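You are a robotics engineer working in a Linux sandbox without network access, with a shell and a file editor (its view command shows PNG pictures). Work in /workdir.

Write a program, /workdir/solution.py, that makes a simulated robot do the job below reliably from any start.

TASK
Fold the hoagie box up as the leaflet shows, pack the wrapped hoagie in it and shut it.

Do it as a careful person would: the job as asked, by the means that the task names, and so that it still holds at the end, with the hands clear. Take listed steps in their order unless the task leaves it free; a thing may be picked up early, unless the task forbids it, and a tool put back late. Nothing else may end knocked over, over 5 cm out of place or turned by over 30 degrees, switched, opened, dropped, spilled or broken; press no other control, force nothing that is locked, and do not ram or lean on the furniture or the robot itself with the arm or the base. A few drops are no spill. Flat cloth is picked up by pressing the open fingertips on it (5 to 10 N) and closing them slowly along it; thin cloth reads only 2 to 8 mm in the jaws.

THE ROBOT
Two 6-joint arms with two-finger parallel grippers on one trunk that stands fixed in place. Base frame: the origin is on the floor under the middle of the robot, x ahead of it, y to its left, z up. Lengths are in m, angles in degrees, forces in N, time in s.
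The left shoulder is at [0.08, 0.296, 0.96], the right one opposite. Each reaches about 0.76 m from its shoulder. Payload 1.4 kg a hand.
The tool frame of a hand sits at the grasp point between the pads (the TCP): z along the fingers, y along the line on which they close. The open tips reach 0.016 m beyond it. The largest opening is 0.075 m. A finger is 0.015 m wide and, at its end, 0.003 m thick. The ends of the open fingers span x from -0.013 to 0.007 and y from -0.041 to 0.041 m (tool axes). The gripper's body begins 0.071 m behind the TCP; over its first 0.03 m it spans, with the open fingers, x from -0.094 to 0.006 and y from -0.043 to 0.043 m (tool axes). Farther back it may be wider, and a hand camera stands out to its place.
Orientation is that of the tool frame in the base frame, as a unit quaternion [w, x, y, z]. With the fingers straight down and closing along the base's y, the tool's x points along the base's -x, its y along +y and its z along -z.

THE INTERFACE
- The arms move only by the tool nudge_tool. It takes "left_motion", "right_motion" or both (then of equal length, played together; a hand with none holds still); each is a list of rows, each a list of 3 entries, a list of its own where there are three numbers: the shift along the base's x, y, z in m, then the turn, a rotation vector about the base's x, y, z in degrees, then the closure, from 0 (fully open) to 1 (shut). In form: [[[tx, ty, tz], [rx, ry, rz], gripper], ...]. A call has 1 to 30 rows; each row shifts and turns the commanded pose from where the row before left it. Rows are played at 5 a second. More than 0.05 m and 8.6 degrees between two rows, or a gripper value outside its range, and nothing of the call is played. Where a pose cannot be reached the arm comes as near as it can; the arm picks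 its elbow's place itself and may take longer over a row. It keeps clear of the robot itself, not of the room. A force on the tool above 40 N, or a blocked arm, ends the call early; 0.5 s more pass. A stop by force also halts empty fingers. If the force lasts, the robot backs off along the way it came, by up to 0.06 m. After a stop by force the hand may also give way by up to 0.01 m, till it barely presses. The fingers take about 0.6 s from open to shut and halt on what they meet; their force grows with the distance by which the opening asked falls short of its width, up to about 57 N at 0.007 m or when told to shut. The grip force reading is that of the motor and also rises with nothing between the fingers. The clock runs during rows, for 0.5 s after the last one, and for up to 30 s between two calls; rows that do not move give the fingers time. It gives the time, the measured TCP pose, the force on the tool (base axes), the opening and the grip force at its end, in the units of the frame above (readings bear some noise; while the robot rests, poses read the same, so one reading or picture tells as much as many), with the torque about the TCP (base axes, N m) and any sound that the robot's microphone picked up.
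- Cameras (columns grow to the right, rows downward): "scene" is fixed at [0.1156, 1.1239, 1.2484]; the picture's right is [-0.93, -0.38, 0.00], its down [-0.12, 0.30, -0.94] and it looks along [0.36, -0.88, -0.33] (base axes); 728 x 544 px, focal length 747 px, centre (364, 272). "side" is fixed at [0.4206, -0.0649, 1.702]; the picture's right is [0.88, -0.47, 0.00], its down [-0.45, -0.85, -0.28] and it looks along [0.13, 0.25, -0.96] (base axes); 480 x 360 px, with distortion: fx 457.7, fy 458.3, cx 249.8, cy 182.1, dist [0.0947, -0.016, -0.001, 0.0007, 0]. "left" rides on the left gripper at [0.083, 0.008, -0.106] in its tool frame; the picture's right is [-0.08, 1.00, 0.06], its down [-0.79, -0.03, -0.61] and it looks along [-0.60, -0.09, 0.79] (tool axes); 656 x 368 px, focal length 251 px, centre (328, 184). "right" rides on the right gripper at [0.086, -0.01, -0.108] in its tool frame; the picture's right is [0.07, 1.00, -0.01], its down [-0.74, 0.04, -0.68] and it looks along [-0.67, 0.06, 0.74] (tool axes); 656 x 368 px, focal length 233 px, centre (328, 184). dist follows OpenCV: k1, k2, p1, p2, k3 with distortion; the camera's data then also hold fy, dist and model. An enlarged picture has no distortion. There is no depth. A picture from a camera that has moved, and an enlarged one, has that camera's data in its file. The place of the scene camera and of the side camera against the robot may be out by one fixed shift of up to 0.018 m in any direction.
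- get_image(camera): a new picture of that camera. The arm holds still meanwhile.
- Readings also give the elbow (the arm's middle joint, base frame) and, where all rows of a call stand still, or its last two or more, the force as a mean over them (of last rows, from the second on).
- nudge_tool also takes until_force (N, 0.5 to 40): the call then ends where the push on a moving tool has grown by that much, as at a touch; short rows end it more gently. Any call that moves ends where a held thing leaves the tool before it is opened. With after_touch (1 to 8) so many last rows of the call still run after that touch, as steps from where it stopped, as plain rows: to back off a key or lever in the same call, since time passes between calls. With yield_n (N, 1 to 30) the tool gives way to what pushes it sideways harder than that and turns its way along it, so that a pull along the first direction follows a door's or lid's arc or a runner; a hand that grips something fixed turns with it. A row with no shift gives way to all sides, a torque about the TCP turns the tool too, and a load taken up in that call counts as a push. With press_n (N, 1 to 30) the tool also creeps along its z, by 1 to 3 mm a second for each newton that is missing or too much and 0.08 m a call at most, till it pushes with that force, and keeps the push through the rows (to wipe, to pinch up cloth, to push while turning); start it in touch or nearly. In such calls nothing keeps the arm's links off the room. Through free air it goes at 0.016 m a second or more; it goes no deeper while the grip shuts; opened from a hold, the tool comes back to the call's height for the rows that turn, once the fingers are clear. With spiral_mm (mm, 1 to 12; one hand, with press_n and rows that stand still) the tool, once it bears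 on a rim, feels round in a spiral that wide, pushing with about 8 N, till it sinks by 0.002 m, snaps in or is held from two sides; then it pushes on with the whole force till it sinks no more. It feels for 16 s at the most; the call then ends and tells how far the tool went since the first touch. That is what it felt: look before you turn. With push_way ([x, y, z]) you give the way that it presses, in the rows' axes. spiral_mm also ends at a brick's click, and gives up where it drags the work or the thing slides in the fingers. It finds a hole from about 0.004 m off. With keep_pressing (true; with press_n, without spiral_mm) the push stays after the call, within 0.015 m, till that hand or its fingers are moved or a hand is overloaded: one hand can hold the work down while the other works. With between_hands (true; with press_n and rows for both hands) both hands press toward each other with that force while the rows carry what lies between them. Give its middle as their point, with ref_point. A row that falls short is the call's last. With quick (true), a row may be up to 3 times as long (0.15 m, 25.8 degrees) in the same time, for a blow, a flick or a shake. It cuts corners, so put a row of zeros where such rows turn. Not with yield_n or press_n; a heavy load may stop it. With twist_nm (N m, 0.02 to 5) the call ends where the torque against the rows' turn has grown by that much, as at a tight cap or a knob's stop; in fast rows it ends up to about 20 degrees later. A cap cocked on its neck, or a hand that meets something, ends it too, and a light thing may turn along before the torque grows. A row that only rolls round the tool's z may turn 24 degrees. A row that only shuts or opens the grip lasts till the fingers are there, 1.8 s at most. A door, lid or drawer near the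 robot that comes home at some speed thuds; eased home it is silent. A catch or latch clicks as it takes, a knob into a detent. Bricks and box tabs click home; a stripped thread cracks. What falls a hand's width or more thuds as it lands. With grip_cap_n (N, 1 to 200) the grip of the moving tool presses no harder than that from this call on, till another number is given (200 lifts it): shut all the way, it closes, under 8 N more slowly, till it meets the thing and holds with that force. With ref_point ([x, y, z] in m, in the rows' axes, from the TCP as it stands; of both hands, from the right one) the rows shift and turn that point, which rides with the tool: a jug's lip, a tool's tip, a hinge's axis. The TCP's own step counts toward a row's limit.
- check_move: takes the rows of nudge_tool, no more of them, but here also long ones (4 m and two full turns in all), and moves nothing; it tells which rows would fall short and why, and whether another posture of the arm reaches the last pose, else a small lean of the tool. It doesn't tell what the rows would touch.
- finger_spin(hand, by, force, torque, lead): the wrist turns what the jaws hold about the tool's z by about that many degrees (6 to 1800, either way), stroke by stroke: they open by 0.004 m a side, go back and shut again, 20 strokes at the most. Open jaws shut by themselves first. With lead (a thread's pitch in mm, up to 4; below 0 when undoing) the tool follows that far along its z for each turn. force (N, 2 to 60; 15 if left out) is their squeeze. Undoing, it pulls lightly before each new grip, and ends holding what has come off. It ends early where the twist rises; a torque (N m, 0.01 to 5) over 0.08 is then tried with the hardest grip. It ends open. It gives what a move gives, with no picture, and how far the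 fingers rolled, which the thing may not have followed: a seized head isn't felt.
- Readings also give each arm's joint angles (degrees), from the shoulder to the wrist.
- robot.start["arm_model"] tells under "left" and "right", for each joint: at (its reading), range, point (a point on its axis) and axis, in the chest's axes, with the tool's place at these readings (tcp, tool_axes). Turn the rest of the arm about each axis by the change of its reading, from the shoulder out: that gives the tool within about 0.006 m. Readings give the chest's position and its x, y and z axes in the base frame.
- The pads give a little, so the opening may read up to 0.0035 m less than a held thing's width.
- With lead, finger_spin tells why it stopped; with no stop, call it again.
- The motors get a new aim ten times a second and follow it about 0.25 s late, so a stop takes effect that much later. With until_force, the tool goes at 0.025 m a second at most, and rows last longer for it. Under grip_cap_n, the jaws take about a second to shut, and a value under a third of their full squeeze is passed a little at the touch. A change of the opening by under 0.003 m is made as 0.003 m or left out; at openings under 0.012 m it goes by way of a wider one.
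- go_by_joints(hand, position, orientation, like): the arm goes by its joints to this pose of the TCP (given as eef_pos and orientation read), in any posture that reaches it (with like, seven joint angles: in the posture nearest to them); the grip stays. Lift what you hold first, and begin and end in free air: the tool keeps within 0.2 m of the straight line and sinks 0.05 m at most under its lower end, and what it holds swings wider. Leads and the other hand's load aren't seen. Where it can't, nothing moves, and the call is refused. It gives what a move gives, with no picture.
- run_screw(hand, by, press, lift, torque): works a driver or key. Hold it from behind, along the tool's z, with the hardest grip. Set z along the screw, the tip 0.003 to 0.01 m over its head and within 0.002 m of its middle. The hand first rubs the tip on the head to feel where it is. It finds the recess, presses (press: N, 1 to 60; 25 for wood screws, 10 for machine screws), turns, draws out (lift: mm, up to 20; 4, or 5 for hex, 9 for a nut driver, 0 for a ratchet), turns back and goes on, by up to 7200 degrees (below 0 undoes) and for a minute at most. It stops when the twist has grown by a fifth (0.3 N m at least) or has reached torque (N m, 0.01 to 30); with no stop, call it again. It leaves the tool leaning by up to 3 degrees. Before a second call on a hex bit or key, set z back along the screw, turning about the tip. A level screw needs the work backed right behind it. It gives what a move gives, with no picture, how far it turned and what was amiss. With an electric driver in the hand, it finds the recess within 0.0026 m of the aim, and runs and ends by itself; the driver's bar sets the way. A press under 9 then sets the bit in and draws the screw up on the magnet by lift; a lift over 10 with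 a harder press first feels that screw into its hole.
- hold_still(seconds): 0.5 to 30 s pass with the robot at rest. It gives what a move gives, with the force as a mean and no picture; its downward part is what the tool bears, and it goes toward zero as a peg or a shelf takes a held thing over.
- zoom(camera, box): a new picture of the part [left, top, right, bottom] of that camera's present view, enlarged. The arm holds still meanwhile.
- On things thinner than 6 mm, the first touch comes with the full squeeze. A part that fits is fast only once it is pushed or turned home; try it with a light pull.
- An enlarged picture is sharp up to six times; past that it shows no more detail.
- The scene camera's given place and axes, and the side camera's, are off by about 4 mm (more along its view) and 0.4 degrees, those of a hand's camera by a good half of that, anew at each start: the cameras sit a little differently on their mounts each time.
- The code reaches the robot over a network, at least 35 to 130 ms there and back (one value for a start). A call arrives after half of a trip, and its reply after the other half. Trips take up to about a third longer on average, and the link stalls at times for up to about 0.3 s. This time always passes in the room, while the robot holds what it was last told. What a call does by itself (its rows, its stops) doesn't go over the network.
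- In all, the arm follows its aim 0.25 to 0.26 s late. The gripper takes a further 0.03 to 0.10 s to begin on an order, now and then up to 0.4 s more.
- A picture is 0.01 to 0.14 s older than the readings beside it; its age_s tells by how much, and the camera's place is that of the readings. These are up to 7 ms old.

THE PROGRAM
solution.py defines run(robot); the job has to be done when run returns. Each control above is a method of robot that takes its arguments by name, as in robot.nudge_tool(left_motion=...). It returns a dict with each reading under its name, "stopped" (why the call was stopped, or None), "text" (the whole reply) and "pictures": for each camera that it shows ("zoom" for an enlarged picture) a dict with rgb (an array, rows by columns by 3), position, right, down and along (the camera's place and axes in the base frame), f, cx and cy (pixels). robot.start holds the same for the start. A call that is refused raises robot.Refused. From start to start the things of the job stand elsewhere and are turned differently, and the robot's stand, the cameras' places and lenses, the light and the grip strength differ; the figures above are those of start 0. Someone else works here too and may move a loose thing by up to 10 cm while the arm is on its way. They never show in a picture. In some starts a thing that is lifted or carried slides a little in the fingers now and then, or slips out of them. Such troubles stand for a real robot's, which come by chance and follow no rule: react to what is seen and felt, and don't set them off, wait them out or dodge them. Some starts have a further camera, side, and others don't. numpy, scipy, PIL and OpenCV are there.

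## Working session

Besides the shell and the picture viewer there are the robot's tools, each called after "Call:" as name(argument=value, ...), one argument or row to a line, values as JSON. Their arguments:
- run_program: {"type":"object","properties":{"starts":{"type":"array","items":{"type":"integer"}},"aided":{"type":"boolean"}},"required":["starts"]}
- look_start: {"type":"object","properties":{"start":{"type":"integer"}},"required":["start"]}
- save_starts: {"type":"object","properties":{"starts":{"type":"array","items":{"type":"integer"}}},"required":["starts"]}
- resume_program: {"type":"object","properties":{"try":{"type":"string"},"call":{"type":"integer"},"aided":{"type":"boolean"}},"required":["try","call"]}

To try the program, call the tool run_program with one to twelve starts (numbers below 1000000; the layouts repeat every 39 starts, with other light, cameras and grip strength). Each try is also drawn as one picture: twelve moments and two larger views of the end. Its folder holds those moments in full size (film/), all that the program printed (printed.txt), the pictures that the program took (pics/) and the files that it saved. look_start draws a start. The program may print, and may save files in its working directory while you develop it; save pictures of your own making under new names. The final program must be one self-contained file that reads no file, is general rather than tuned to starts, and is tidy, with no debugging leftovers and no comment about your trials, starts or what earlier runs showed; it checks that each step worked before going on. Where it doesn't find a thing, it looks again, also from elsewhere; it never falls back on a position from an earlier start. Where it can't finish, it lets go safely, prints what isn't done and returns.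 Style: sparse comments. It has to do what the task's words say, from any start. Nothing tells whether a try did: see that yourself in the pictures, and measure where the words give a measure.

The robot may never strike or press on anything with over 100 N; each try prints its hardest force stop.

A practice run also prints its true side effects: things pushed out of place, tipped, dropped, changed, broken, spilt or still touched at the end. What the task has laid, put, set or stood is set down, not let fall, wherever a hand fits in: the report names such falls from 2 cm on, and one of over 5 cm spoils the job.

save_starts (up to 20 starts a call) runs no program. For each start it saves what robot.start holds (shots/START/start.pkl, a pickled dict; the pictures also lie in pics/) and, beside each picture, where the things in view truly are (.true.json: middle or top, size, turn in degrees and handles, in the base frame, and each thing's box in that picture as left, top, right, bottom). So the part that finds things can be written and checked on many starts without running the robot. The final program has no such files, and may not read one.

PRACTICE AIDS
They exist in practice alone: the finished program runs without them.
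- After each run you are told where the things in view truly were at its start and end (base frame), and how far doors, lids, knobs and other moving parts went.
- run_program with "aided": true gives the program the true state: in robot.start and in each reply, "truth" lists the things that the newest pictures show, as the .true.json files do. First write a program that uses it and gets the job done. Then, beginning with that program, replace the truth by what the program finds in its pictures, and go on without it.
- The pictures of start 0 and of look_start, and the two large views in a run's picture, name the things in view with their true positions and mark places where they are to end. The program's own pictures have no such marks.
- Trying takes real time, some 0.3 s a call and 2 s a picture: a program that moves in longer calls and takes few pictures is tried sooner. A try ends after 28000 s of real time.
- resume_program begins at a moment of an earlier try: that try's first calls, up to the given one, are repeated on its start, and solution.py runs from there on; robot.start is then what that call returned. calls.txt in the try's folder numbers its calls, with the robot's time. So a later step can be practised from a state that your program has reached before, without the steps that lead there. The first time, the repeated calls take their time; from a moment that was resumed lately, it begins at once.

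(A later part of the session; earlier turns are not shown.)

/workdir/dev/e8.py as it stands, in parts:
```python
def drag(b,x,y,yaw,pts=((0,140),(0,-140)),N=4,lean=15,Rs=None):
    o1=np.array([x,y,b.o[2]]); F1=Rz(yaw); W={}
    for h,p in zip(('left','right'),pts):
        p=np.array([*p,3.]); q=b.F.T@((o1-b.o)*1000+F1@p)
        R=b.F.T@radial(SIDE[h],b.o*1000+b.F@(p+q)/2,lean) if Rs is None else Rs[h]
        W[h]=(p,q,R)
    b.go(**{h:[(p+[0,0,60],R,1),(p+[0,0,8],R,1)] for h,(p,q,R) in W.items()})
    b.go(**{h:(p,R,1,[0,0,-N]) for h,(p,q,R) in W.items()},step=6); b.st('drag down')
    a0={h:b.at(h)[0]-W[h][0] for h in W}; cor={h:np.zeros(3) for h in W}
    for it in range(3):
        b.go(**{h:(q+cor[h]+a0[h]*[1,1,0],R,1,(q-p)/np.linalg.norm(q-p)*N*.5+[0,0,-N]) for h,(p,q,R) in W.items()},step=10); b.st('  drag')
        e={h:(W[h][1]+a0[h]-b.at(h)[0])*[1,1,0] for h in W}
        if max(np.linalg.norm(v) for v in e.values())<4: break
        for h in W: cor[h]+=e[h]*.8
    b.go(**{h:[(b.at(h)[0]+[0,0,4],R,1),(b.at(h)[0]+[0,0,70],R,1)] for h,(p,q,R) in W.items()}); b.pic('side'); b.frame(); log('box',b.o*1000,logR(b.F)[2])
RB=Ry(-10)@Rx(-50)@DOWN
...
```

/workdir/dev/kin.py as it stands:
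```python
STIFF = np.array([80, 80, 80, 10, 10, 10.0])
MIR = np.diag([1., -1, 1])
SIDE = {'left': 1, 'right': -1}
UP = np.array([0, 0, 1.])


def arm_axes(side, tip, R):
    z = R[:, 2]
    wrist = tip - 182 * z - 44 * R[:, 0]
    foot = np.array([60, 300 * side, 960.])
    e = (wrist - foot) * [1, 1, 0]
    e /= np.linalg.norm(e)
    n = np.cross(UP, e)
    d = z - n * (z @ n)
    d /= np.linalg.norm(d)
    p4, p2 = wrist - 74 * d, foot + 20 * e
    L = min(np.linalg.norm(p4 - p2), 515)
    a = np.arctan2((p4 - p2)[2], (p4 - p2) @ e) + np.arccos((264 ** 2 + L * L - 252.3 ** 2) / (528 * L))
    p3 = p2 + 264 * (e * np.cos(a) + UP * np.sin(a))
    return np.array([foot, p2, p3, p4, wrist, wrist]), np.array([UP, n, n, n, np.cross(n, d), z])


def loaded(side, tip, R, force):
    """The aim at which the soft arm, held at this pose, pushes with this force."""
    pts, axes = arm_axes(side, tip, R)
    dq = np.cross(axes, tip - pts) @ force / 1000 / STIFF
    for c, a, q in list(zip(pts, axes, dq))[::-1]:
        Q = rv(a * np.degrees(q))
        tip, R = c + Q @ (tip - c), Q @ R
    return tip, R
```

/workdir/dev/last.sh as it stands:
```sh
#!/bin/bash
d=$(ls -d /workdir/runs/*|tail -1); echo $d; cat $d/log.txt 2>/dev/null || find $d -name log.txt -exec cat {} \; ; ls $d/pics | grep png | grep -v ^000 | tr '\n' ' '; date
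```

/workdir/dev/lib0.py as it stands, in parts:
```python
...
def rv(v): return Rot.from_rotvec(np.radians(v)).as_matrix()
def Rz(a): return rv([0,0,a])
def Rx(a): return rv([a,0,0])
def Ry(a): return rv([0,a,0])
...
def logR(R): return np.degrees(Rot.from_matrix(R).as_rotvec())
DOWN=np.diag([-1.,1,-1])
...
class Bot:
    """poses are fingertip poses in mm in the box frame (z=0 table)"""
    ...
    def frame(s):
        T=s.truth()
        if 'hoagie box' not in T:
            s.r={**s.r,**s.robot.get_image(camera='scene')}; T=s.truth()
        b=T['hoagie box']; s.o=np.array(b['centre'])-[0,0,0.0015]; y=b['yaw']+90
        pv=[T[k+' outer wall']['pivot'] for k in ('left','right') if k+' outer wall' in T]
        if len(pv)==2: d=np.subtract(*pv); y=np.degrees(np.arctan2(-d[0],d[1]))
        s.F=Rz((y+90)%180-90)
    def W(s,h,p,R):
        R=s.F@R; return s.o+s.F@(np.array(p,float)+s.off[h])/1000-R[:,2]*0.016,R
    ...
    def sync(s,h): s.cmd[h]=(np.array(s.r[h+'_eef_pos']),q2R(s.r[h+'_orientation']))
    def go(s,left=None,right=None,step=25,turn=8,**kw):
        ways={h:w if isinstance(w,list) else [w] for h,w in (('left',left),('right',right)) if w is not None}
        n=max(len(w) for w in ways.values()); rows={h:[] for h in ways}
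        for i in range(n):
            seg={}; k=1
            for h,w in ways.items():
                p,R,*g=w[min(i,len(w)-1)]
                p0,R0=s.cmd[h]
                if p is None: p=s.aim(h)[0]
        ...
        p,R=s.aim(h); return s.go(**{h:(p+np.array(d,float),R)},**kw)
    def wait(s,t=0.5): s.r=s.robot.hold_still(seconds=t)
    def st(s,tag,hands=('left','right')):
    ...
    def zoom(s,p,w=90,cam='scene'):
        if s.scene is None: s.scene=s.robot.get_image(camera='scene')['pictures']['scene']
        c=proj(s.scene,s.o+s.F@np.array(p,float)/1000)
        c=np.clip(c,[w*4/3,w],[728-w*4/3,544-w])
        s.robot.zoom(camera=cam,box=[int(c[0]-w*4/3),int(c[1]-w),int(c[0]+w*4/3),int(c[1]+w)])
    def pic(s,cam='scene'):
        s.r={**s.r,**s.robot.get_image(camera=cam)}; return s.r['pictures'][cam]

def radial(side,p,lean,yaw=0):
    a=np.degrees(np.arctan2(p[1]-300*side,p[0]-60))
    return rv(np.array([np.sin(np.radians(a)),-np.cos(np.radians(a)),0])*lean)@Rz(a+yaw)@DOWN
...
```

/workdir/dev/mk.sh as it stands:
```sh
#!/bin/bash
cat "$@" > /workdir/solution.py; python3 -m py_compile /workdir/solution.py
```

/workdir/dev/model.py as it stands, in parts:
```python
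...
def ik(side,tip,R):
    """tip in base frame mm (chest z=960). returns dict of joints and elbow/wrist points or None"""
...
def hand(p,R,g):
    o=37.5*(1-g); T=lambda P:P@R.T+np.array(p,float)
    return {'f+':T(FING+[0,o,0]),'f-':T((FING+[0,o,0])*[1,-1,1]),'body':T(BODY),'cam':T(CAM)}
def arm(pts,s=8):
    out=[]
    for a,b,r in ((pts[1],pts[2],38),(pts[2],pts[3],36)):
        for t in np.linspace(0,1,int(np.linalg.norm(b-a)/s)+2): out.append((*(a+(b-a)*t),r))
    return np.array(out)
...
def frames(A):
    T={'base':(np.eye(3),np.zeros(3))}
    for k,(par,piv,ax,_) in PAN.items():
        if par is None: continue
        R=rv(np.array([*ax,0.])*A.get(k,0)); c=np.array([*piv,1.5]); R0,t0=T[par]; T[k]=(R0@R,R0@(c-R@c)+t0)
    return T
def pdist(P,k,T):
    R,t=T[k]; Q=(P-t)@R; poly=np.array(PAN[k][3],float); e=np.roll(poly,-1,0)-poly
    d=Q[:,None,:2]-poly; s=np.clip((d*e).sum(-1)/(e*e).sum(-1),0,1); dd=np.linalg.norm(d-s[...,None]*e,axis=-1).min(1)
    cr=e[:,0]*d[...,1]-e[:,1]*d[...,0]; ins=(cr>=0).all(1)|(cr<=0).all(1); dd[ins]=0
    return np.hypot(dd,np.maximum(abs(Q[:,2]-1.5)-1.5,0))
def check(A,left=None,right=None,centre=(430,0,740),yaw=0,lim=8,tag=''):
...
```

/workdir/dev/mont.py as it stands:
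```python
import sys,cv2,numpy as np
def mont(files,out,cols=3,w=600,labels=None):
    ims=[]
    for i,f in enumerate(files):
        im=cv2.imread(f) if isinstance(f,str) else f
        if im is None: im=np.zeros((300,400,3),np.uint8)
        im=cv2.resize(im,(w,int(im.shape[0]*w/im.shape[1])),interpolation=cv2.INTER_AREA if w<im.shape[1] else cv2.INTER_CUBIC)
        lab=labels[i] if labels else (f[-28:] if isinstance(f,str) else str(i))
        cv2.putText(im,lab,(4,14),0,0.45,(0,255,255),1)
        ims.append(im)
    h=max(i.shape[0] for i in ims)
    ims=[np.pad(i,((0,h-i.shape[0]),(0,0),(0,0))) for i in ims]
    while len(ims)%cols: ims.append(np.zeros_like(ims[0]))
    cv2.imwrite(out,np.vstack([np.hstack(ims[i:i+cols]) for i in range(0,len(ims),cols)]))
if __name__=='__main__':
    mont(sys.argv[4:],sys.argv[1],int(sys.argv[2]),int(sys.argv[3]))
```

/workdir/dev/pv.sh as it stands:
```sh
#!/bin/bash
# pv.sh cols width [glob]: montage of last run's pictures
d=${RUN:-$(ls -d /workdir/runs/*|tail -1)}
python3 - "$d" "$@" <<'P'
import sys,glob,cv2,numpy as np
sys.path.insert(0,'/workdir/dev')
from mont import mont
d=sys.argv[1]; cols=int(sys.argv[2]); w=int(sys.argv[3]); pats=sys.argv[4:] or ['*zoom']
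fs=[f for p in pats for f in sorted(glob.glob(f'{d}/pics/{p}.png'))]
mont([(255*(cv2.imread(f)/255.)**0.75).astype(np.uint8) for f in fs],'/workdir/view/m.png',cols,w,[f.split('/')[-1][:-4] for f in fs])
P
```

```bash
cd /workdir; dev/last.sh; dev/pv.sh 3 520; cp view/m.png view/n.png
```

```text
/workdir/runs/022_start10
drag down t5 L[ -4.  141.5   3.2] d[-7.1  0.1 -9.1] f[-0.3  0.4  5. ] R[  -2.2 -143.8    5.4] d[ -7.7  -3.3 -14.4] f[-3.5 -2.4  5. ] |  | box[0.  0.  1.5] y-92 t0
  drag t9 L[-123.5  102.8    3.6] d[-28.    4.9  -7.9] f[1.8 0.3 2.8] R[ -76.8 -172.4    5.8] d[-34.5 -22.7 -14.3] f[4.3 3.  4.8] |  | box[-79.3 -24.4   1.5] y-86 t0
  drag t10 L[-126.9  103.6    3.2] d[-26.4   5.1  -7.4] f[-0.6 -0.3  5.2] R[ -83.7 -175.6    5.6] d[-35.1 -24.5 -13.7] f[3.  2.3 4.1] |  | box[-82.2 -26.5   1.5] y-87 t0
  drag t11 L[-127.   102.7    3.3] d[-25.4   6.4  -7.5] f[ 0.1 -0.4  4.6] R[ -86.8 -176.8    5.8] d[-34.1 -25.6 -13.7] f[4.9 3.1 4.4] |  | box[-84.2 -27.6   1.5] y-87 t0
box [353.   68.  730.5] 2.7263109939062677
drag down t16 L[ -4.7 142.4   3.1] d[-4.3  1.  -5.5] f[ 0.3 -0.   5.3] R[  -4.2 -143.1    5.1] d[ -4.9  -3.1 -10.5] f[-2.  -1.1  6.3] |  | box[0.  0.  1.5] y-87 t0
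  drag t17 L[-21.5 135.2   3.4] d[-25.6   2.9  -7.6] f[2.5 2.1 4.5] R[  -5.4 -148.2    5.7] d[-19.5 -22.  -13.8] f[1.4 1.9 4.7] |  | box[-6.1 -2.7  1.5] y-85 t0
box [347.   65.  730.5] 4.702055423316208
seesaw t23 R[-101.6  -29.     3.7] d[-0.4 -1.  -7.7] f[-0.9 -1.3  3.2] | F=-2.4 | box[0.  0.  5.5] y-85 t3
seesaw t24 R[-101.4  -28.6   -2.8] d[-0.6 -1.4 -7.2] f[-0.2 -1.3  3. ] | F=-2.5 | box[-3.1 -0.8 18.5] y-85 t15
under t26 L[175.5 131.   13.3] d[-0.5 -1.   1.7] f[ 1.9  0.9 -1.4] | F=-2.5 | box[-3.1 -0.8 18.5] y-85 t15
rest t28 L[175.3 131.1  13. ] d[-0.3 -1.1  2. ] f[ 1.9  0.6 -0.1] | F=-0.7 B=2.9 Lid=1.2 rfe=0.8 lw=6.2 | box[-1.2 -2.9  9.5] y-86 t7
hold t30 L[175.4 131.2  12.8] d[-0.4 -1.2  2.2] f[1.9 1.4 0.7] R[-13.7 -34.1   4.6] d[-36.  -32.  -40.5] f[-1.5 -1.1 16.5] | B=5.8 Lid=2.9 rfe=0.8 lw=10.6 | box[-0.6 -7.   1.5] y-88 t0
in t32 L[184.7 115.8  18.5] d[-12.8 -20.8   8.8] f[ 5.3  4.5 -1.6] | B=3.5 Lid=2.9 rfe=0.8 lw=22.1 | box[ 3.2 -9.3  1.5] y-91 t0
60 t35 L[121.1  98.   98.9] d[-2.4 -3.   5.3] f[ 1.8 -0.1 -0.6] | rfe=0.8 lw=29.3 | box[ 2.3 -9.2  1.5] y-91 t0
100 t37 L[ 37.7  96.9 120.5] d[-0.5 -1.9  2.2] f[ 1.7  0.2 -0.5] R[-12.  -36.5   4.8] d[-37.7 -29.6 -40.7] f[-1.2 -1.7 14.4] | rfe=0.8 lw=29.3 | box[ 2.3 -9.2  1.5] y-91 t0
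off t41 | rfe=0.8 lw=29.3 | box[ 2.3 -9.2  1.5] y-91 t0
end t43 | rfe=0.8 lw=29.3 | box[  1.1 -11.1   1.5] y-91 t0
001_side.png 010_side.png 016_side.png 021_zoom.png 027_zoom.png 031_zoom.png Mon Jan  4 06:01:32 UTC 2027
```

View /workdir/view/n.png

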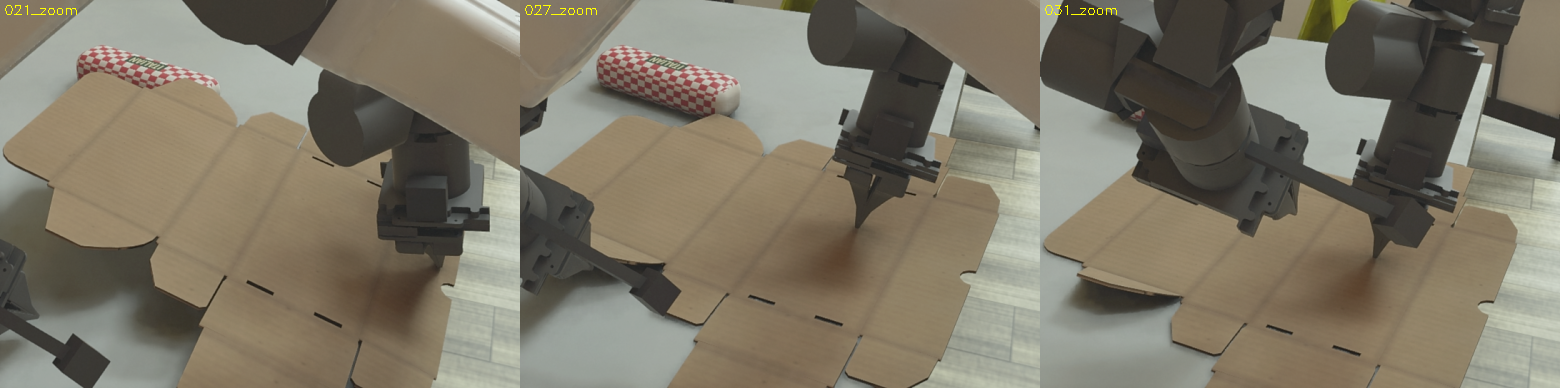

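```bash
cd /workdir; python3 - <<'P'
s=open('/workdir/dev/e8.py').read()
s=s[:s.index('RB=')]
open('/workdir/dev/steps.py','w').write(s)
P
cat > dev/e9.py <<'P'
def lidpose(th,r=118,v=90,d=7,yaw=0):
    c,s=cs(th); lean=np.interp(th,[100,150],[75,50]); d=np.interp(th,[130,178],[d,1])
    return np.array([52.5+r*c+d*s,v,1.5+r*s-d*c]),Rz(yaw*np.interp(th,[30,90],[1,0]))@Rx(-lean)@DOWN,1
HOLD=Ry(-10)@Rx(15)@Rz(90)@DOWN
SIDEH=Ry(-5)@Rx(40)@DOWN
def backwall(b):
    RP=Ry(10)@Rz(90)@DOWN; L=lambda t,**k:lidpose(t,yaw=15,**k); RB=L(0)[1]
    b.go(right=[([-102,-30,60],RP,1),([-102,-30,8],RP,1)],left=[([120,220,110],RB,1),([160,185,26],RB,1)])
    for z in (-6,-13):
        b.go(right=([-102,-30,z],RP,1),step=5); b.st('seesaw',['right'])
    b.go(left=[([170,90,26],RB,1)],step=15); b.st('under',['left'])
    b.zoom([50,0,30],130)
    b.go(right=[([-100,-30,30],RP,1),([-10,-30,70],HOLD,1),([-10,-30,25],HOLD,1)]); b.st('rest',['left'])
    b.go(right=[([-10,-30,3],HOLD,1),([-10,-30,3],HOLD,1,[0,0,-14])],step=8); b.st('hold')
    b.go(left=[L(t) for t in (20,30,45,60)],step=15); b.st('60',['left'])
    b.go(left=[L(t) for t in (75,90,100)],step=15); b.st('100')
    b.zoom([50,0,60],130)
    b.go(left=[L(t) for t in (80,60,40)],step=15); b.st('off',[])
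    b.go(right=[([-10,-30,3],HOLD,1),([-10,-40,40],HOLD,1),([-20,-160,40],SIDEH,1),([-20,-160,8],SIDEH,1)])
    b.go(right=([-20,-160,5],SIDEH,1,[0,0,-15]),step=8); b.st('hold')
    b.go(left=[L(t) for t in (50,70,90,110,130)],step=15); b.st('130',['left'])
    b.go(left=[L(t) for t in (145,160,170)],step=15); b.st('170',['left'])
    b.go(left=(*L(177),[0,0,-8]),step=8); b.st('flat',['left'])
    b.zoom([0,0,30],130)
    b.go(left=[L(t) for t in (170,150,130,110,90,75)]+[L(75,v=200)],step=20); b.st('off',[])
def run(robot):
    b=Bot(robot); b.pic('side'); b.frame()
    drag(b,0.325,0.06,8); drag(b,0.335,0.06,7)
    backwall(b)
P
python3 - <<'P'
import sys; sys.path.insert(0,'dev')
from model import *
def cs(a): return np.cos(np.radians(a)),np.sin(np.radians(a))
exec(open('dev/e9.py').read())
for cen,yaw in (((345,60,732),15),((450,0,740),35)):
  for t in (13,45,100,130,160,177): check({'B':t,'lw':35*(t<50)},left=lidpose(t,yaw=yaw),right=([-20,-160,5],SIDEH,1),centre=cen,lim=5,tag=t)
P
dev/mk.sh dev/lib0.py dev/kin.py dev/steps.py dev/e9.py
```

```text
13 L:L402 j456[-14 -71 -37] f+/Lid0 f+/lw0 f-/Lid0 f-/lw0 body/table1 | R:L266 j456[-4 37 20] f+/ro1 f-/ro0
45 L:L386 j456[  3 -73 -26] f+/Lid0 f+/lw0 f-/Lid0 f-/lw0 | R:L266 j456[-4 37 20] f+/ro1 f-/ro0
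100 L:L368 j456[ 46 -74  15] f+/Lid0 f+/lw0 f-/Lid0 f-/lw0 | R:L266 j456[-4 37 20] f+/ro1 f-/ro0
130 L:L296 j456[ 28 -60   3] f+/Lid0 f+/lw3 f-/Lid1 | R:L266 j456[-4 37 20] f+/ro1 f-/ro0
160 L:L249 j456[ 12 -50  -3] f+/Lid0 f+/lw4 f-/Lid0 cam/stand34 | R:L266 j456[-4 37 20] f+/ro1 f-/ro0
177 L:L242 j456[  2 -50  -4] f+/F4 f+/Lid0 f+/lw4 f-/Lid0 cam/stand26 | R:L266 j456[-4 37 20] f+/ro1 f-/ro0
13 L:L426 j456[-43 -48 -73] f+/Lid0 f+/lw0 f-/Lid0 f-/lw0 body/table1 | R:L372 j456[24 40  4] f+/ro1 f-/ro0
45 L:L413 j456[-32 -57 -66] f+/Lid0 f+/lw0 f-/Lid0 f-/lw0 | R:L372 j456[24 40  4] f+/ro1 f-/ro0
100 L:L435 j456[ 30 -74 -16] f+/Lid0 f+/lw0 f-/Lid0 f-/lw0 | R:L372 j456[24 40  4] f+/ro1 f-/ro0
130 L:L386 j456[ 27 -59 -14] f+/Lid0 f+/lw3 f-/Lid1 | R:L372 j456[24 40  4] f+/ro1 f-/ro0
160 L:L348 j456[ 17 -49 -16] f+/Lid0 f+/lw4 f-/Lid0 | R:L372 j456[24 40  4] f+/ro1 f-/ro0
177 L:L340 j456[ 10 -49 -17] f+/F4 f+/Lid0 f+/lw4 f-/Lid0 | R:L372 j456[24 40  4] f+/ro1 f-/ro0
```

Call:
run_program(
  starts=[10],
  aided=true,
)

```text
start 10: the program ran to its end; ended at 62 s after 33 calls; force stops 1, the hardest at 40 N; side effects: hoagie box right side is still touched; picture: runs/023_start10/film.png
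truly, at the start (base frame, m): hoagie box middle [0.439, 0.093, 0.732], turned -92.0 degrees; wrapped hoagie middle [0.616, -0.139, 0.753], turned -10.0 degrees; hoagie box inside top [0.443, 0.093, 0.733], turned -92.0 degrees; hoagie box right front ear middle [0.353, -0.04, 0.732], turned to -0.0 degrees (shut 90.0, open 0.0); hoagie box right inner wall middle [0.432, -0.12, 0.732], turned to 0.0 degrees (shut 90.0, open 0.0); hoagie box right wall top middle [0.433, -0.087, 0.732], turned to 0.0 degrees (shut 90.0, open 0.0); hoagie box right outer wall middle [0.435, -0.053, 0.732], turned to 0.0 degrees (shut 90.0, open 0.0); hoagie box left front ear middle [0.362, 0.231, 0.732], turned to -0.0 degrees (shut 90.0, open 0.0); hoagie box front wall middle [0.357, 0.096, 0.732], turned to -0.0 degrees (shut 90.0, open 0.0); hoagie box left outer wall middle [0.444, 0.24, 0.732], turned to -0.0 degrees (shut 90.0, open 0.0); hoagie box right back ear middle [0.516, -0.045, 0.732], turned to 0.0 degrees (shut 90.0, open 0.0); hoagie box left wall top middle [0.445, 0.273, 0.732], turned to 0.0 degrees (shut 90.0, open 0.0); hoagie box left inner wall middle [0.446, 0.307, 0.732], turned to 0.0 degrees (shut 90.0, open 0.0); hoagie box left back ear middle [0.525, 0.226, 0.732], turned to 0.0 degrees (shut 90.0, open 0.0); hoagie box back wall middle [0.522, 0.09, 0.732], turned to -0.0 degrees (shut 90.0, open 0.0); hoagie box right lid wing middle [0.6, -0.039, 0.732], turned to 0.0 degrees (shut 90.0, open 0.0)
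truly, at the end (base frame, m): hoagie box middle [0.345, 0.07, 0.732], turned -85.0 degrees; wrapped hoagie middle [0.616, -0.139, 0.753], turned -10.0 degrees; hoagie box inside top [0.349, 0.07, 0.733], turned -85.0 degrees; hoagie box right wall top middle [0.36, -0.11, 0.732], turned to 0.2 degrees (shut 90.0, open 0.0); hoagie box right outer wall middle [0.357, -0.076, 0.732], turned to -0.0 degrees (shut 90.0, open 0.0); hoagie box right inner wall middle [0.363, -0.143, 0.732], turned to -0.0 degrees (shut 90.0, open 0.0); hoagie box right front ear middle [0.275, -0.072, 0.732], turned to 0.0 degrees (shut 90.0, open 0.0); hoagie box right back ear middle [0.438, -0.059, 0.732], turned to 0.0 degrees (shut 90.0, open 0.0); hoagie box left back ear middle [0.415, 0.211, 0.732], turned to 0.0 degrees (shut 90.0, open 0.0); hoagie box left inner wall middle [0.327, 0.282, 0.732], turned to -0.0 degrees (shut 90.0, open 0.0); hoagie box left wall top middle [0.33, 0.249, 0.732], turned to 0.1 degrees (shut 90.0, open 0.0); hoagie box left outer wall middle [0.333, 0.216, 0.732], turned to -0.0 degrees (shut 90.0, open 0.0); hoagie box left lid wing middle [0.499, 0.21, 0.732], turned to 0.0 degrees (shut 90.0, open 0.0); hoagie box front wall middle [0.263, 0.063, 0.732], turned to -0.1 degrees (shut 90.0, open 0.0); hoagie box right lid wing middle [0.52, -0.043, 0.732], turned to 0.0 degrees (shut 90.0, open 0.0); hoagie box back wall middle [0.428, 0.076, 0.732], turned to -0.0 degrees (shut 90.0, open 0.0)
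truly, parts that move: hoagie box right front ear turns from 90 (shut) to 0 (open) degrees: -0 at the start, -0 to -0 on the way, 0 at the end; hoagie box right inner wall turns from 90 (shut) to 0 (open) degrees: 0 at the start, 0 to 0 on the way, -0 at the end; hoagie box right wall top turns from 90 (shut) to 0 (open) degrees: 0 at the start, 0 to 0.2 on the way, 0.2 at the end; hoagie box right outer wall turns from 90 (shut) to 0 (open) degrees: 0 at the start, 0 to 0 on the way, -0 at the end; hoagie box left front ear turns from 90 (shut) to 0 (open) degrees: -0 at the start, -0 to -0 on the way, 0 at the end; hoagie box front wall turns from 90 (shut) to 0 (open) degrees: -0 at the start, -1.3 to -0 on the way, -0.1 at the end; hoagie box left outer wall turns from 90 (shut) to 0 (open) degrees: -0 at the start, -0 to -0 on the way, -0 at the end; hoagie box right back ear turns from 90 (shut) to 0 (open) degrees: 0 at the start, 0 to 0 on the way, 0 at the end
```

```bash
cd /workdir; dev/last.sh | grep -v ' drag'; dev/pv.sh 3 520
```

```text
/workdir/runs/023_start10
drag down t5 L[ -3.8 141.5   3.1] d[-7.3  0.1 -9. ] f[-0.3 -0.   5.5] R[  -1.6 -143.8    5.4] d[ -8.3  -3.4 -14.4] f[-2.5 -1.5  5.1] |  | box[0.  0.  1.5] y-92 t0
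   SHORT left  row 16 (row 16: the arm would meet the robot's body; short by 0.009 m and 0.0 degrees)
   SHORT left  row 1 (row 1: the arm would meet the robot's body; short by 0.008 m and 1.0 degrees)
   SHORT left  row 1 (row 1: the arm would meet the robot's body; short by 0.008 m and 1.0 degrees)
box [349.   71.  730.5] 3.962210676467919
drag down t16 L[-26.  148.5   1.8] d[17.2 -5.  -4. ] f[-1.1  0.8 15. ] R[   5.9 -134.6    5.5] d[-15.1 -11.6 -10.9] f[-3.2 -1.7  5. ] |  | box[0.  0.  1.5] y-86 t0
   SHORT left  row 4 (row 4: the arm would meet the robot's body; short by 0.006 m and 0.0 degrees)
   SHORT left  row 1 (row 1: the arm would meet the robot's body; short by 0.009 m and 1.0 degrees)
   SHORT left  row 1 (row 1: the arm would meet the robot's body; short by 0.01 m and 0.0 degrees)
   SHORT left  row 4 (row 4: the arm would meet the robot's body; short by 0.022 m and 0.0 degrees)
box [349.   71.  730.5] 4.208984924170209
   STOP stopped in row 15 (left hand): the force on the tool passed its limit at 40 N (the readings are from after the stop); the commanded pose is now the measured one
seesaw t27 R[-79.4  -6.8   7. ] d[-22.6 -23.2 -13. ] f[3.4 1.6 7. ] | F=-0.7 | box[-3.   0.2  1.5] y-85 t0
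seesaw t28 R[-79.4  -6.8   6.2] d[-22.6 -23.2 -19.2] f[0.6 0.5 9.9] | F=-1.2 | box[-3.   0.2  1.5] y-85 t0
under t30 L[172.   90.4  29.5] d[-2.  -0.4 -3.5] f[0.3 0.7 1.4] | F=-1.3 | box[-3.   0.2  1.5] y-85 t0
rest t32 L[172.   90.4  29.8] d[-2.  -0.4 -3.8] f[-0.9 -0.   0. ] | F=-1.3 | box[-4.1 -1.7  1.5] y-85 t0
hold t35 L[172.   90.4  29.8] d[-2.  -0.4 -3.8] f[ 0.7 -0.1  0.8] R[-11.5 -26.5   4.7] d[-37.9 -40.3 -41.6] f[-2.4 -0.7 16.9] |  | box[-4.1 -1.7  1.5] y-85 t0
60 t38 L[116.   89.8  96.9] d[1.5 0.2 3.3] f[-3.1 -1.5 -0.1] |  | box[-4.1 -1.7  1.5] y-85 t0
100 t40 L[ 37.7  90.8 116.7] d[ 1.2 -0.8  2.2] f[ 1.3  1.6 -1.6] R[-11.4 -26.5   4.8] d[-38.  -40.3 -41.7] f[-0.8 -0.  16.4] |  | box[-4.1 -1.7  1.5] y-85 t0
off t43 |  | box[-4.1 -1.7  1.5] y-85 t0
hold t50 L[146.   88.8  74.6] d[ 1.4  1.2 -2.6] f[-0.8 -0.7  1.5] R[ -17.5 -159.6    4.2] d[-23.  -32.8 -39.4] f[-0.2 -1.4 17.7] |  | box[-4.1 -0.7  1.5] y-85 t0
130 t53 L[-18.   91.3  93.8] d[ 0.  -1.3  2.6] f[ 2.1  0.  -0.6] |  | box[-4.1 -0.7  1.5] y-85 t0
170 t55 L[-62.1  89.7  24.7] d[-1.3  0.3 -0.7] f[-0.1  1.4  0.3] |  | box[-4.1 -0.7  1.5] y-85 t0
flat t57 L[-63.2  94.5  11.5] d[ -1.9  10.2 -23.5] f[-0.2  7.8 15.7] |  | box[-4.1 -0.7  1.5] y-85 t0
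off t62 |  | box[-4.1 -0.7  1.5] y-85 t0
001_side.png 010_side.png 018_side.png 025_zoom.png 031_zoom.png 041_zoom.png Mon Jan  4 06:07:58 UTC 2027
```

View /workdir/view/m.png

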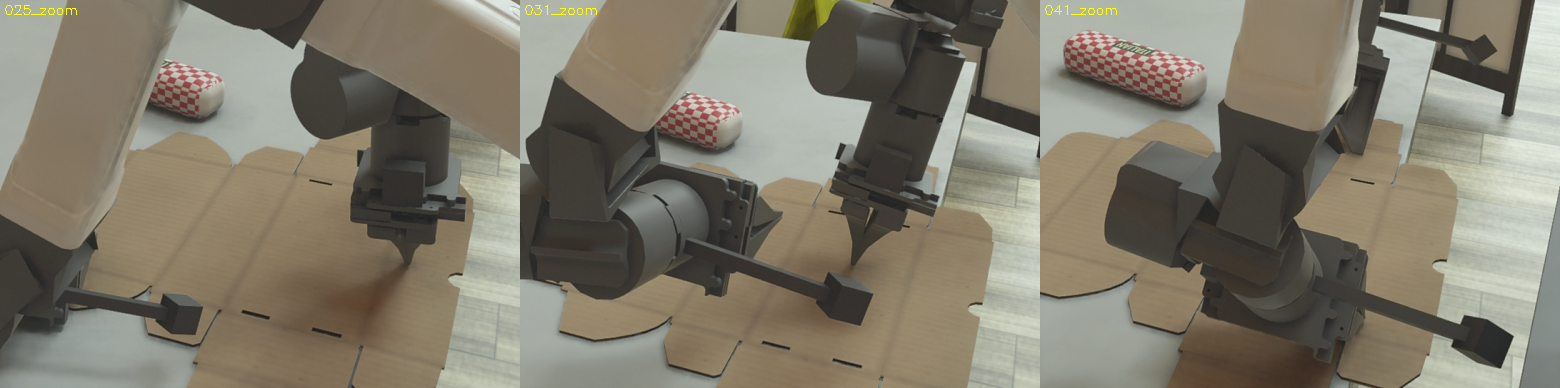

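```bash
cd /workdir; python3 - <<'P'
import sys,pickle; sys.path.insert(0,'dev')
from model import *
exec(open('dev/kin.py').read())
q2R=lambda q:Rot.from_quat([*q[1:],q[0]]).as_matrix()
R=pickle.load(open('runs/023_start10/rec.pkl','rb'))
for i in (11,12,13,14):
  r=R[i]['left'][1]; print(i,np.array(r['eef_pos'])*1000,r['joint angles'],r['contact_force'],r['moment'])
X=[];Y=[]
for run in ('021','022','023'):
  for rec in pickle.load(open(f'runs/{run}_start10/rec.pkl','rb')):
    for h,((p,Rc),r) in rec.items():
        Rm=q2R(r['orientation']); pm=np.array(r['eef_pos'])*1000
        a=ik(SIDE[h],p*1000+16*Rc[:,2],Rc); m=ik(SIDE[h],pm+16*Rm[:,2],Rm)
        if not a['ok'] or not m['ok']: continue
        pts,ax=arm_axes(SIDE[h],pm+16*Rm[:,2],Rm)
        tau=-(np.cross(ax,pm-pts)@np.array(r['contact_force'])/1000+ax@np.array(r['moment']))
        X.append(np.radians(a['j']-m['j'])); Y.append(tau)
X=np.array(X);Y=np.array(Y)
for j in range(6):
    k=(X[:,j]@Y[:,j])/(X[:,j]@X[:,j]); print(j,round(k,1),'res Nm',np.std(Y[:,j]-k*X[:,j]).round(2),'range deg',np.degrees(abs(X[:,j]).max()).round(1),'median dq',np.degrees(np.median(abs(X[:,j]))).round(2))
P
```

```text
11 [306.6 216.7 748.2] [19.4, 21.0, 0.0, 141.0, 4.6, 91.0, -0.6] [2.1, 1.8, 10.5] [0.11, -0.08, -0.01]
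12 [447.  289.4 773.6] [-21.8, 74.9, 0.0, 68.8, 72.6, 15.3, -35.2] [1.5, 1.1, -1.2] [-0.02, 0.02, -0.01]
13 [446.9 289.4 773.5] [-21.8, 74.9, 0.0, 68.8, 72.6, 15.3, -35.2] [0.5, 2.0, 0.0] [0.02, -0.02, -0.01]
14 [446.9 289.4 773.5] [-21.8, 74.9, 0.0, 68.8, 72.6, 15.3, -35.2] [1.5, 1.4, -0.9] [-0.01, -0.01, 0.0]
0 35.8 res Nm 0.4 range deg 1.8 median dq 0.14
1 55.6 res Nm 1.36 range deg 11.5 median dq 0.6
2 30.3 res Nm 1.1 range deg 9.9 median dq 0.58
3 8.3 res Nm 0.41 range deg 5.8 median dq 0.54
4 -11.3 res Nm 0.16 range deg 9.0 median dq 0.32
5 8.7 res Nm 0.07 range deg 2.8 median dq 0.25
```

```bash
cd /workdir
cat > dev/dry.py <<'P'
"""dry run: python3 dev/dry.py x y yaw func files...  (b.hint(angles) sets the box state)"""
import sys,os; sys.path.insert(0,'/workdir/dev'); os.chdir('/tmp')
import model as M, numpy as np
from scipy.spatial import cKDTree
x,y,yaw=map(float,sys.argv[1:4]); G={}
exec(''.join(open('/workdir/dev/'+f).read() for f in ['lib0.py','kin.py']+sys.argv[5:]),G)
Bot=G['Bot']; rv,logR=G['rv'],G['logR']
class Dry(Bot):
    def __init__(s):
        s.o=np.array([x,y,.735]); s.F=M.Rz(yaw); s.A={}; s.g={'left':0,'right':0}; s.r={}; s.n=0; s.seen=set()
        s.P={'left':(np.array([-80,200,220.]),M.DOWN),'right':(np.array([-80,-200,220.]),M.DOWN)}
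    def hint(s,**A): s.A.update(A)
    def at(s,h): return s.P[h]
    aim=at
    def frame(s): pass
    def pic(s,*a): pass
    def zoom(s,*a): pass
    def wait(s,*a): pass
    def st(s,*a): pass
    def truth(s): return {}
    def go(s,left=None,right=None,**kw):
        import inspect; ln=inspect.stack()[1]; ways={h:w if isinstance(w,list) else [w] for h,w in (('left',left),('right',right)) if w is not None}
        s.n+=1; T=M.frames(s.A); W={}
        for i in range(max(map(len,ways.values()))):
            P0=dict(s.P); g0=dict(s.g); Fo={}
            for h,w in ways.items():
                p,R,*g=w[min(i,len(w)-1)]; s.P[h]=(np.array(p,float),R); s.g[h]=g[0] if g else s.g[h]; Fo[h]=g[1] if len(g)>1 else None
            for t in (.34,.67,1):
                H={}
                def warn(k,v):
                    if k not in W or v<W[k][0]: W[k]=(v,i+t)
                for h in s.P:
                    p=P0[h][0]+t*(s.P[h][0]-P0[h][0]); R=rv(t*logR(s.P[h][1]@P0[h][1].T))@P0[h][1]; H[h]=M.hand(p,R,g0[h]+t*(s.g[h]-g0[h]))
                    if h not in ways: continue
                    pw,Rw=s.o*1000+s.F@p,s.F@R; sd=G['SIDE'][h]; c=h[0].upper()
                    if Fo[h] is not None and t==1: pw,Rw=G['loaded'](sd,pw,Rw,s.F@np.array(Fo[h],float))
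                    k=M.ik(sd,pw,Rw)
                    if k['L']>505: warn(c+' reach',515-k['L'])
                    if k['pts']:
                        for j,lim in ((3,83),(4,68),(5,112),(2,168)):
                            if abs(k['j'][j])>lim: warn(f'{c} j{j+1}',-abs(k['j'][j]))
                        A=M.arm([(q-s.o*1000)@s.F for q in k['pts']])
                        for pn in ('Lid','T','lw','rw'):
                            d=(M.pdist(A[:,:3],pn,T)-A[:,3]).min()
                            if d<5: warn(f'{c} arm/{pn}',d)
                    for part,P in M.hand(pw,Rw,s.g[h]).items():
                        d=np.hypot(np.maximum(P[:,0]-150,0),np.maximum(P[:,2]-893,0)).min()
                        if d<20: warn(f'{c} {part}/stand',d)
                    for part,P in H[h].items():
                        Q=P if part[0]!='f' else P[np.linalg.norm(P-p,axis=1)>62]
                        if Q[:,2].min()<7: warn(f'{c} {part}/table',Q[:,2].min())
                        if part[0]!='f' or kw.get('free'):
                            for pn in M.PAN:
                                d=M.pdist(P,pn,T).min()
                                if d<5: warn(f'{c} {part}/{pn}',d)
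                a,b=[np.vstack(list(H[k].values())) for k in H]; d=cKDTree(a).query(b[::5],distance_upper_bound=30)[0].min()
                if d<15: warn('hands',d)
        if W: print(s.n,ln.function,ln.lineno-OFF,' '.join(f'[{k} {v[0]:.0f} @{v[1]:.1f}]' for k,v in W.items()))
OFF=sum(len(open('/workdir/dev/'+f).readlines()) for f in ['lib0.py','kin.py']+sys.argv[5:-1])
b=Dry(); eval(sys.argv[4],G,{'b':b})
P
python3 - <<'P'
s=open('/workdir/dev/lib0.py').read()
s=s.replace("    def wait(s,","    def hint(s,**A): pass\n    def wait(s,").replace("step=25,turn=8,**kw","step=25,turn=8,free=0,**kw")
open('/workdir/dev/lib0.py','w').write(s)
s=open('/workdir/dev/steps.py').read()
s=s.replace("radial(SIDE[h],b.o*1000+b.F@(p+q)/2,lean) if","radial(SIDE[h],b.o*1000+b.F@(p+q)/2,lean,-45*SIDE[h]) if").replace("lean=15","lean=8")
open('/workdir/dev/steps.py','w').write(s)
s=open('/workdir/dev/e9.py').read()
s=s.replace("np.interp(th,[100,150],[75,50])","np.interp(th,[45,90,150],[72,58,50])").replace("yaw=15","yaw=30").replace("185,26]","185,28]").replace("90,26]","90,28]").replace("[160,185","[135,175")
s=s.replace("np.interp(th,[30,90],[1,0])","np.interp(th,[20,90],[1,0])")
s=s.replace("drag(b,0.325,0.06,8); drag(b,0.335,0.06,7)","drag(b,0.325,0.06,8); drag(b,0.337,0.06,7)")
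open('/workdir/dev/e9.py','w').write(s)
P
python3 dev/dry.py .439 .093 -2 'drag(b,.325,.06,8)' steps.py e9.py; for x in .345 .45; do echo $x; python3 dev/dry.py $x .06 6 'backwall(b)' steps.py e9.py; done; dev/mk.sh dev/lib0.py dev/kin.py dev/steps.py dev/e9.py
```

```text
.345
1 backwall 8 [L j5 -70 @1.0]
13 backwall 22 [L cam/stand 7 @3.0]
14 backwall 23 [L cam/stand 2 @1.0]
15 backwall 25 [L cam/stand 6 @0.3]
.45
```

```bash
cd /workdir; python3 - <<'P'
s=open('/workdir/dev/e9.py').read()
s=s.replace("d=np.interp(th,[130,178],[d,1])","d=np.interp(th,[130,178],[d,1]); r=np.interp(th,[45,100],[r,95])").replace("[120,220,110]","[140,200,110]")
open('/workdir/dev/e9.py','w').write(s)
P
python3 dev/dry.py .345 .06 6 'backwall(b)' steps.py e9.py; dev/mk.sh dev/lib0.py dev/kin.py dev/steps.py dev/e9.py
```

```text
(no output)
```

Call:
run_program(
  starts=[10],
  aided=true,
)

```text
start 10: the program ran to its end; ended at 60 s after 33 calls; force stops 0; side effects: hoagie box right side is still touched; picture: runs/024_start10/film.png
truly, at the start (base frame, m): hoagie box middle [0.439, 0.093, 0.732], turned -92.0 degrees; wrapped hoagie middle [0.616, -0.139, 0.753], turned -10.0 degrees; hoagie box inside top [0.443, 0.093, 0.733], turned -92.0 degrees; hoagie box right front ear middle [0.353, -0.04, 0.732], turned to -0.0 degrees (shut 90.0, open 0.0); hoagie box right inner wall middle [0.432, -0.12, 0.732], turned to 0.0 degrees (shut 90.0, open 0.0); hoagie box right wall top middle [0.433, -0.087, 0.732], turned to 0.0 degrees (shut 90.0, open 0.0); hoagie box right outer wall middle [0.435, -0.053, 0.732], turned to 0.0 degrees (shut 90.0, open 0.0); hoagie box left front ear middle [0.362, 0.231, 0.732], turned to -0.0 degrees (shut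 90.0, open 0.0); hoagie box front wall middle [0.357, 0.096, 0.732], turned to -0.0 degrees (shut 90.0, open 0.0); hoagie box left outer wall middle [0.444, 0.24, 0.732], turned to -0.0 degrees (shut 90.0, open 0.0); hoagie box right back ear middle [0.516, -0.045, 0.732], turned to 0.0 degrees (shut 90.0, open 0.0); hoagie box left wall top middle [0.445, 0.273, 0.732], turned to 0.0 degrees (shut 90.0, open 0.0); hoagie box left inner wall middle [0.446, 0.307, 0.732], turned to 0.0 degrees (shut 90.0, open 0.0); hoagie box left back ear middle [0.525, 0.226, 0.732], turned to 0.0 degrees (shut 90.0, open 0.0); hoagie box back wall middle [0.522, 0.09, 0.732], turned to -0.0 degrees (shut 90.0, open 0.0); hoagie box right lid wing middle [0.6, -0.039, 0.732], turned to 0.0 degrees (shut 90.0, open 0.0)
truly, at the end (base frame, m): hoagie box middle [0.278, 0.043, 0.732], turned -66.0 degrees; wrapped hoagie middle [0.616, -0.139, 0.753], turned -10.0 degrees; hoagie box inside top [0.282, 0.045, 0.733], turned -66.0 degrees; hoagie box right outer wall middle [0.338, -0.091, 0.732], turned to 0.0 degrees (shut 90.0, open 0.0); hoagie box right wall top middle [0.351, -0.122, 0.732], turned to 1.2 degrees (shut 90.0, open 0.0); hoagie box right inner wall middle [0.365, -0.152, 0.732], turned to -0.0 degrees (shut 90.0, open 0.0); hoagie box right front ear middle [0.258, -0.114, 0.732], turned to 0.0 degrees (shut 90.0, open 0.0); hoagie box right back ear middle [0.402, -0.05, 0.749], turned to 0.3 degrees (shut 90.0, open 0.0); hoagie box left lid wing middle [0.351, 0.212, 0.808], turned to 24.7 degrees (shut 90.0, open 0.0); hoagie box tuck flap middle [0.463, 0.124, 0.849], turned to -0.0 degrees (shut 90.0, open 0.0); hoagie box right lid wing middle [0.459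, -0.016, 0.8], turned to 0.0 degrees (shut 90.0, open 0.0); hoagie box left back ear middle [0.293, 0.197, 0.75], turned to 0.0 degrees (shut 90.0, open 0.0); hoagie box lid middle [0.407, 0.1, 0.801], turned to 0.9 degrees (shut 90.0, open 0.0); hoagie box front wall middle [0.203, 0.009, 0.732], turned to 0.0 degrees (shut 90.0, open 0.0); hoagie box back wall middle [0.349, 0.074, 0.75], turned to 37.4 degrees (shut 90.0, open 0.0); hoagie box left outer wall middle [0.219, 0.177, 0.732], turned to -0.5 degrees (shut 90.0, open 0.0)
truly, parts that move: hoagie box right front ear turns from 90 (shut) to 0 (open) degrees: -0 at the start, -0 to -0 on the way, 0 at the end; hoagie box right inner wall turns from 90 (shut) to 0 (open) degrees: 0 at the start, 0 to 0 on the way, -0 at the end; hoagie box right wall top turns from 90 (shut) to 0 (open) degrees: 0 at the start, 0 to 1.2 on the way, 1.2 at the end; hoagie box right outer wall turns from 90 (shut) to 0 (open) degrees: 0 at the start, 0 to 0.7 on the way, 0 at the end; hoagie box left front ear turns from 90 (shut) to 0 (open) degrees: -0 at the start, -0 to 0.2 on the way, 0.2 at the end; hoagie box front wall turns from 90 (shut) to 0 (open) degrees: -0 at the start, -3.8 to -0 on the way, 0 at the end; hoagie box left outer wall turns from 90 (shut) to 0 (open) degrees: -0 at the start, -1.2 to -0 on the way, -0.5 at the end; hoagie box right back ear turns from 90 (shut) to 0 (open) degrees: 0 at the start, -0.6 to 0.3 on the way, 0.3 at the end
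```

```bash
cd /workdir; dev/last.sh | grep -v '  drag'; dev/pv.sh 3 520
```

```text
/workdir/runs/024_start10
drag down t5 L[ -5.  139.7   0.2] d[-4.2  0.  -6.1] f[-0.5  0.4  3.5] R[  -2.9 -143.7    4.3] d[ -6.1  -0.7 -13.3] f[-3.8 -3.   4.5] |  | box[0.  0.  1.5] y-92 t0
box [354.   68.  730.5] 1.2346317054041125
drag down t16 L[ -4.1 140.5   0.1] d[-3.3  0.4 -2.6] f[0.  0.3 1.4] R[  -5.  -141.2    4.3] d[-2.7 -2.5 -9.5] f[-0.6 -0.6  3.7] |  | box[0.  0.  1.5] y-89 t0
box [346.   65.  730.5] 3.7152891054287527
seesaw t27 R[-101.1  -26.2    1.9] d[-0.9 -3.8 -7.9] f[-0.1 -0.9  3.8] | F=-2.4 | box[-1.   0.1  8.5] y-86 t7
seesaw t28 R[-100.5  -25.9   -6.2] d[-1.5 -4.1 -6.8] f[0.5 1.1 3. ] | F=-2.4 | box[-6.1 -0.6 23.5] y-86 t21
under t30 L[171.2  91.   29.7] d[-1.2 -1.  -1.7] f[-0.8  0.6  2. ] | F=-3.8 B=-0.6 lo=-1.2 ro=0.3 | box[-5.3 -4.7 21.5] y-89 t18
rest t32 L[170.8  91.3  29.2] d[-0.8 -1.3 -1.2] f[-0.4  0.8  0. ] | F=-1.5 B=-0.6 lo=-1.2 ro=0.7 lw=1.2 | box[-6.3 -4.6 20.5] y-89 t17
hold t35 L[172.   92.7  26.5] d[-2.  -2.7  1.5] f[ 0.2  1.2 -0.7] R[ -9.8 -28.2   5. ] d[-39.1 -38.5 -40.7] f[ 0.   0.6 15.1] | B=10.1 Lid=3.7 ro=0.6 lw=49.9 | box[-3.4 -5.8  1.5] y-89 t0
60 t38 L[129.4 101.6  83.4] d[-15.  -11.6  11.3] f[ 3.6  1.8 -2.9] | B=41.6 Lid=6.5 ro=0.6 lw=45.9 | box[-3.4 -5.8  1.5] y-89 t0
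100 t40 L[62.4 99.  96.4] d[-19.5  -9.   -0.1] f[3.  1.5 2.2] R[-10.2 -28.5   5. ] d[-38.7 -38.2 -40.7] f[ 0.5  1.4 14. ] | B=86.8 Lid=4.6 ro=0.6 lw=26.3 | box[-3.4 -5.8  1.5] y-89 t0
off t42 | B=46.9 Lid=2.1 ro=0.6 lw=31.9 | box[-3.4 -5.8  1.5] y-89 t0
hold t49 L[147.7  89.8  74.8] d[-0.3  0.2 -2.8] f[-0.1  0.7  0.5] R[ -20.3 -161.8    4.6] d[-19.4 -30.3 -38.7] f[ 0.7 -1.2 17.5] | B=43.6 Lid=1.5 ro=0.3 lw=29.3 | box[-10.8 -11.3   1.5] y-87 t0
130 t52 L[ 6.5 94.9 76.9] d[-9.7 -4.9  1.8] f[3.  3.9 0.8] | B=74.3 Lid=1.8 rbe=-0.6 lw=25.1 | box[-50.9 -12.7   1.5] y-73 t0
170 t54 L[-34.9  90.1  21.6] d[-5.8 -0.1 -1.7] f[2.  2.4 2.1] | B=67.7 Lid=2.4 rbe=-0.6 lw=31.5 | box[-72.3 -17.4   1.5] y-65 t0
flat t56 L[-36.2  95.4   8.6] d[ -7.2   9.3 -22.8] f[-1.2  8.  11.3] | B=61.6 Lid=2.4 rbe=-0.6 lw=31.2 | box[-75.3 -18.2   1.5] y-64 t0
off t60 | B=37.4 Lid=0.9 rbe=0.3 lo=-0.5 rt=1.2 lw=24.7 | box[-69.3 -17.5   1.5] y-66 t0
001_side.png 010_side.png 019_side.png 025_zoom.png 032_zoom.png 041_zoom.png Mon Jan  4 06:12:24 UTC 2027
```

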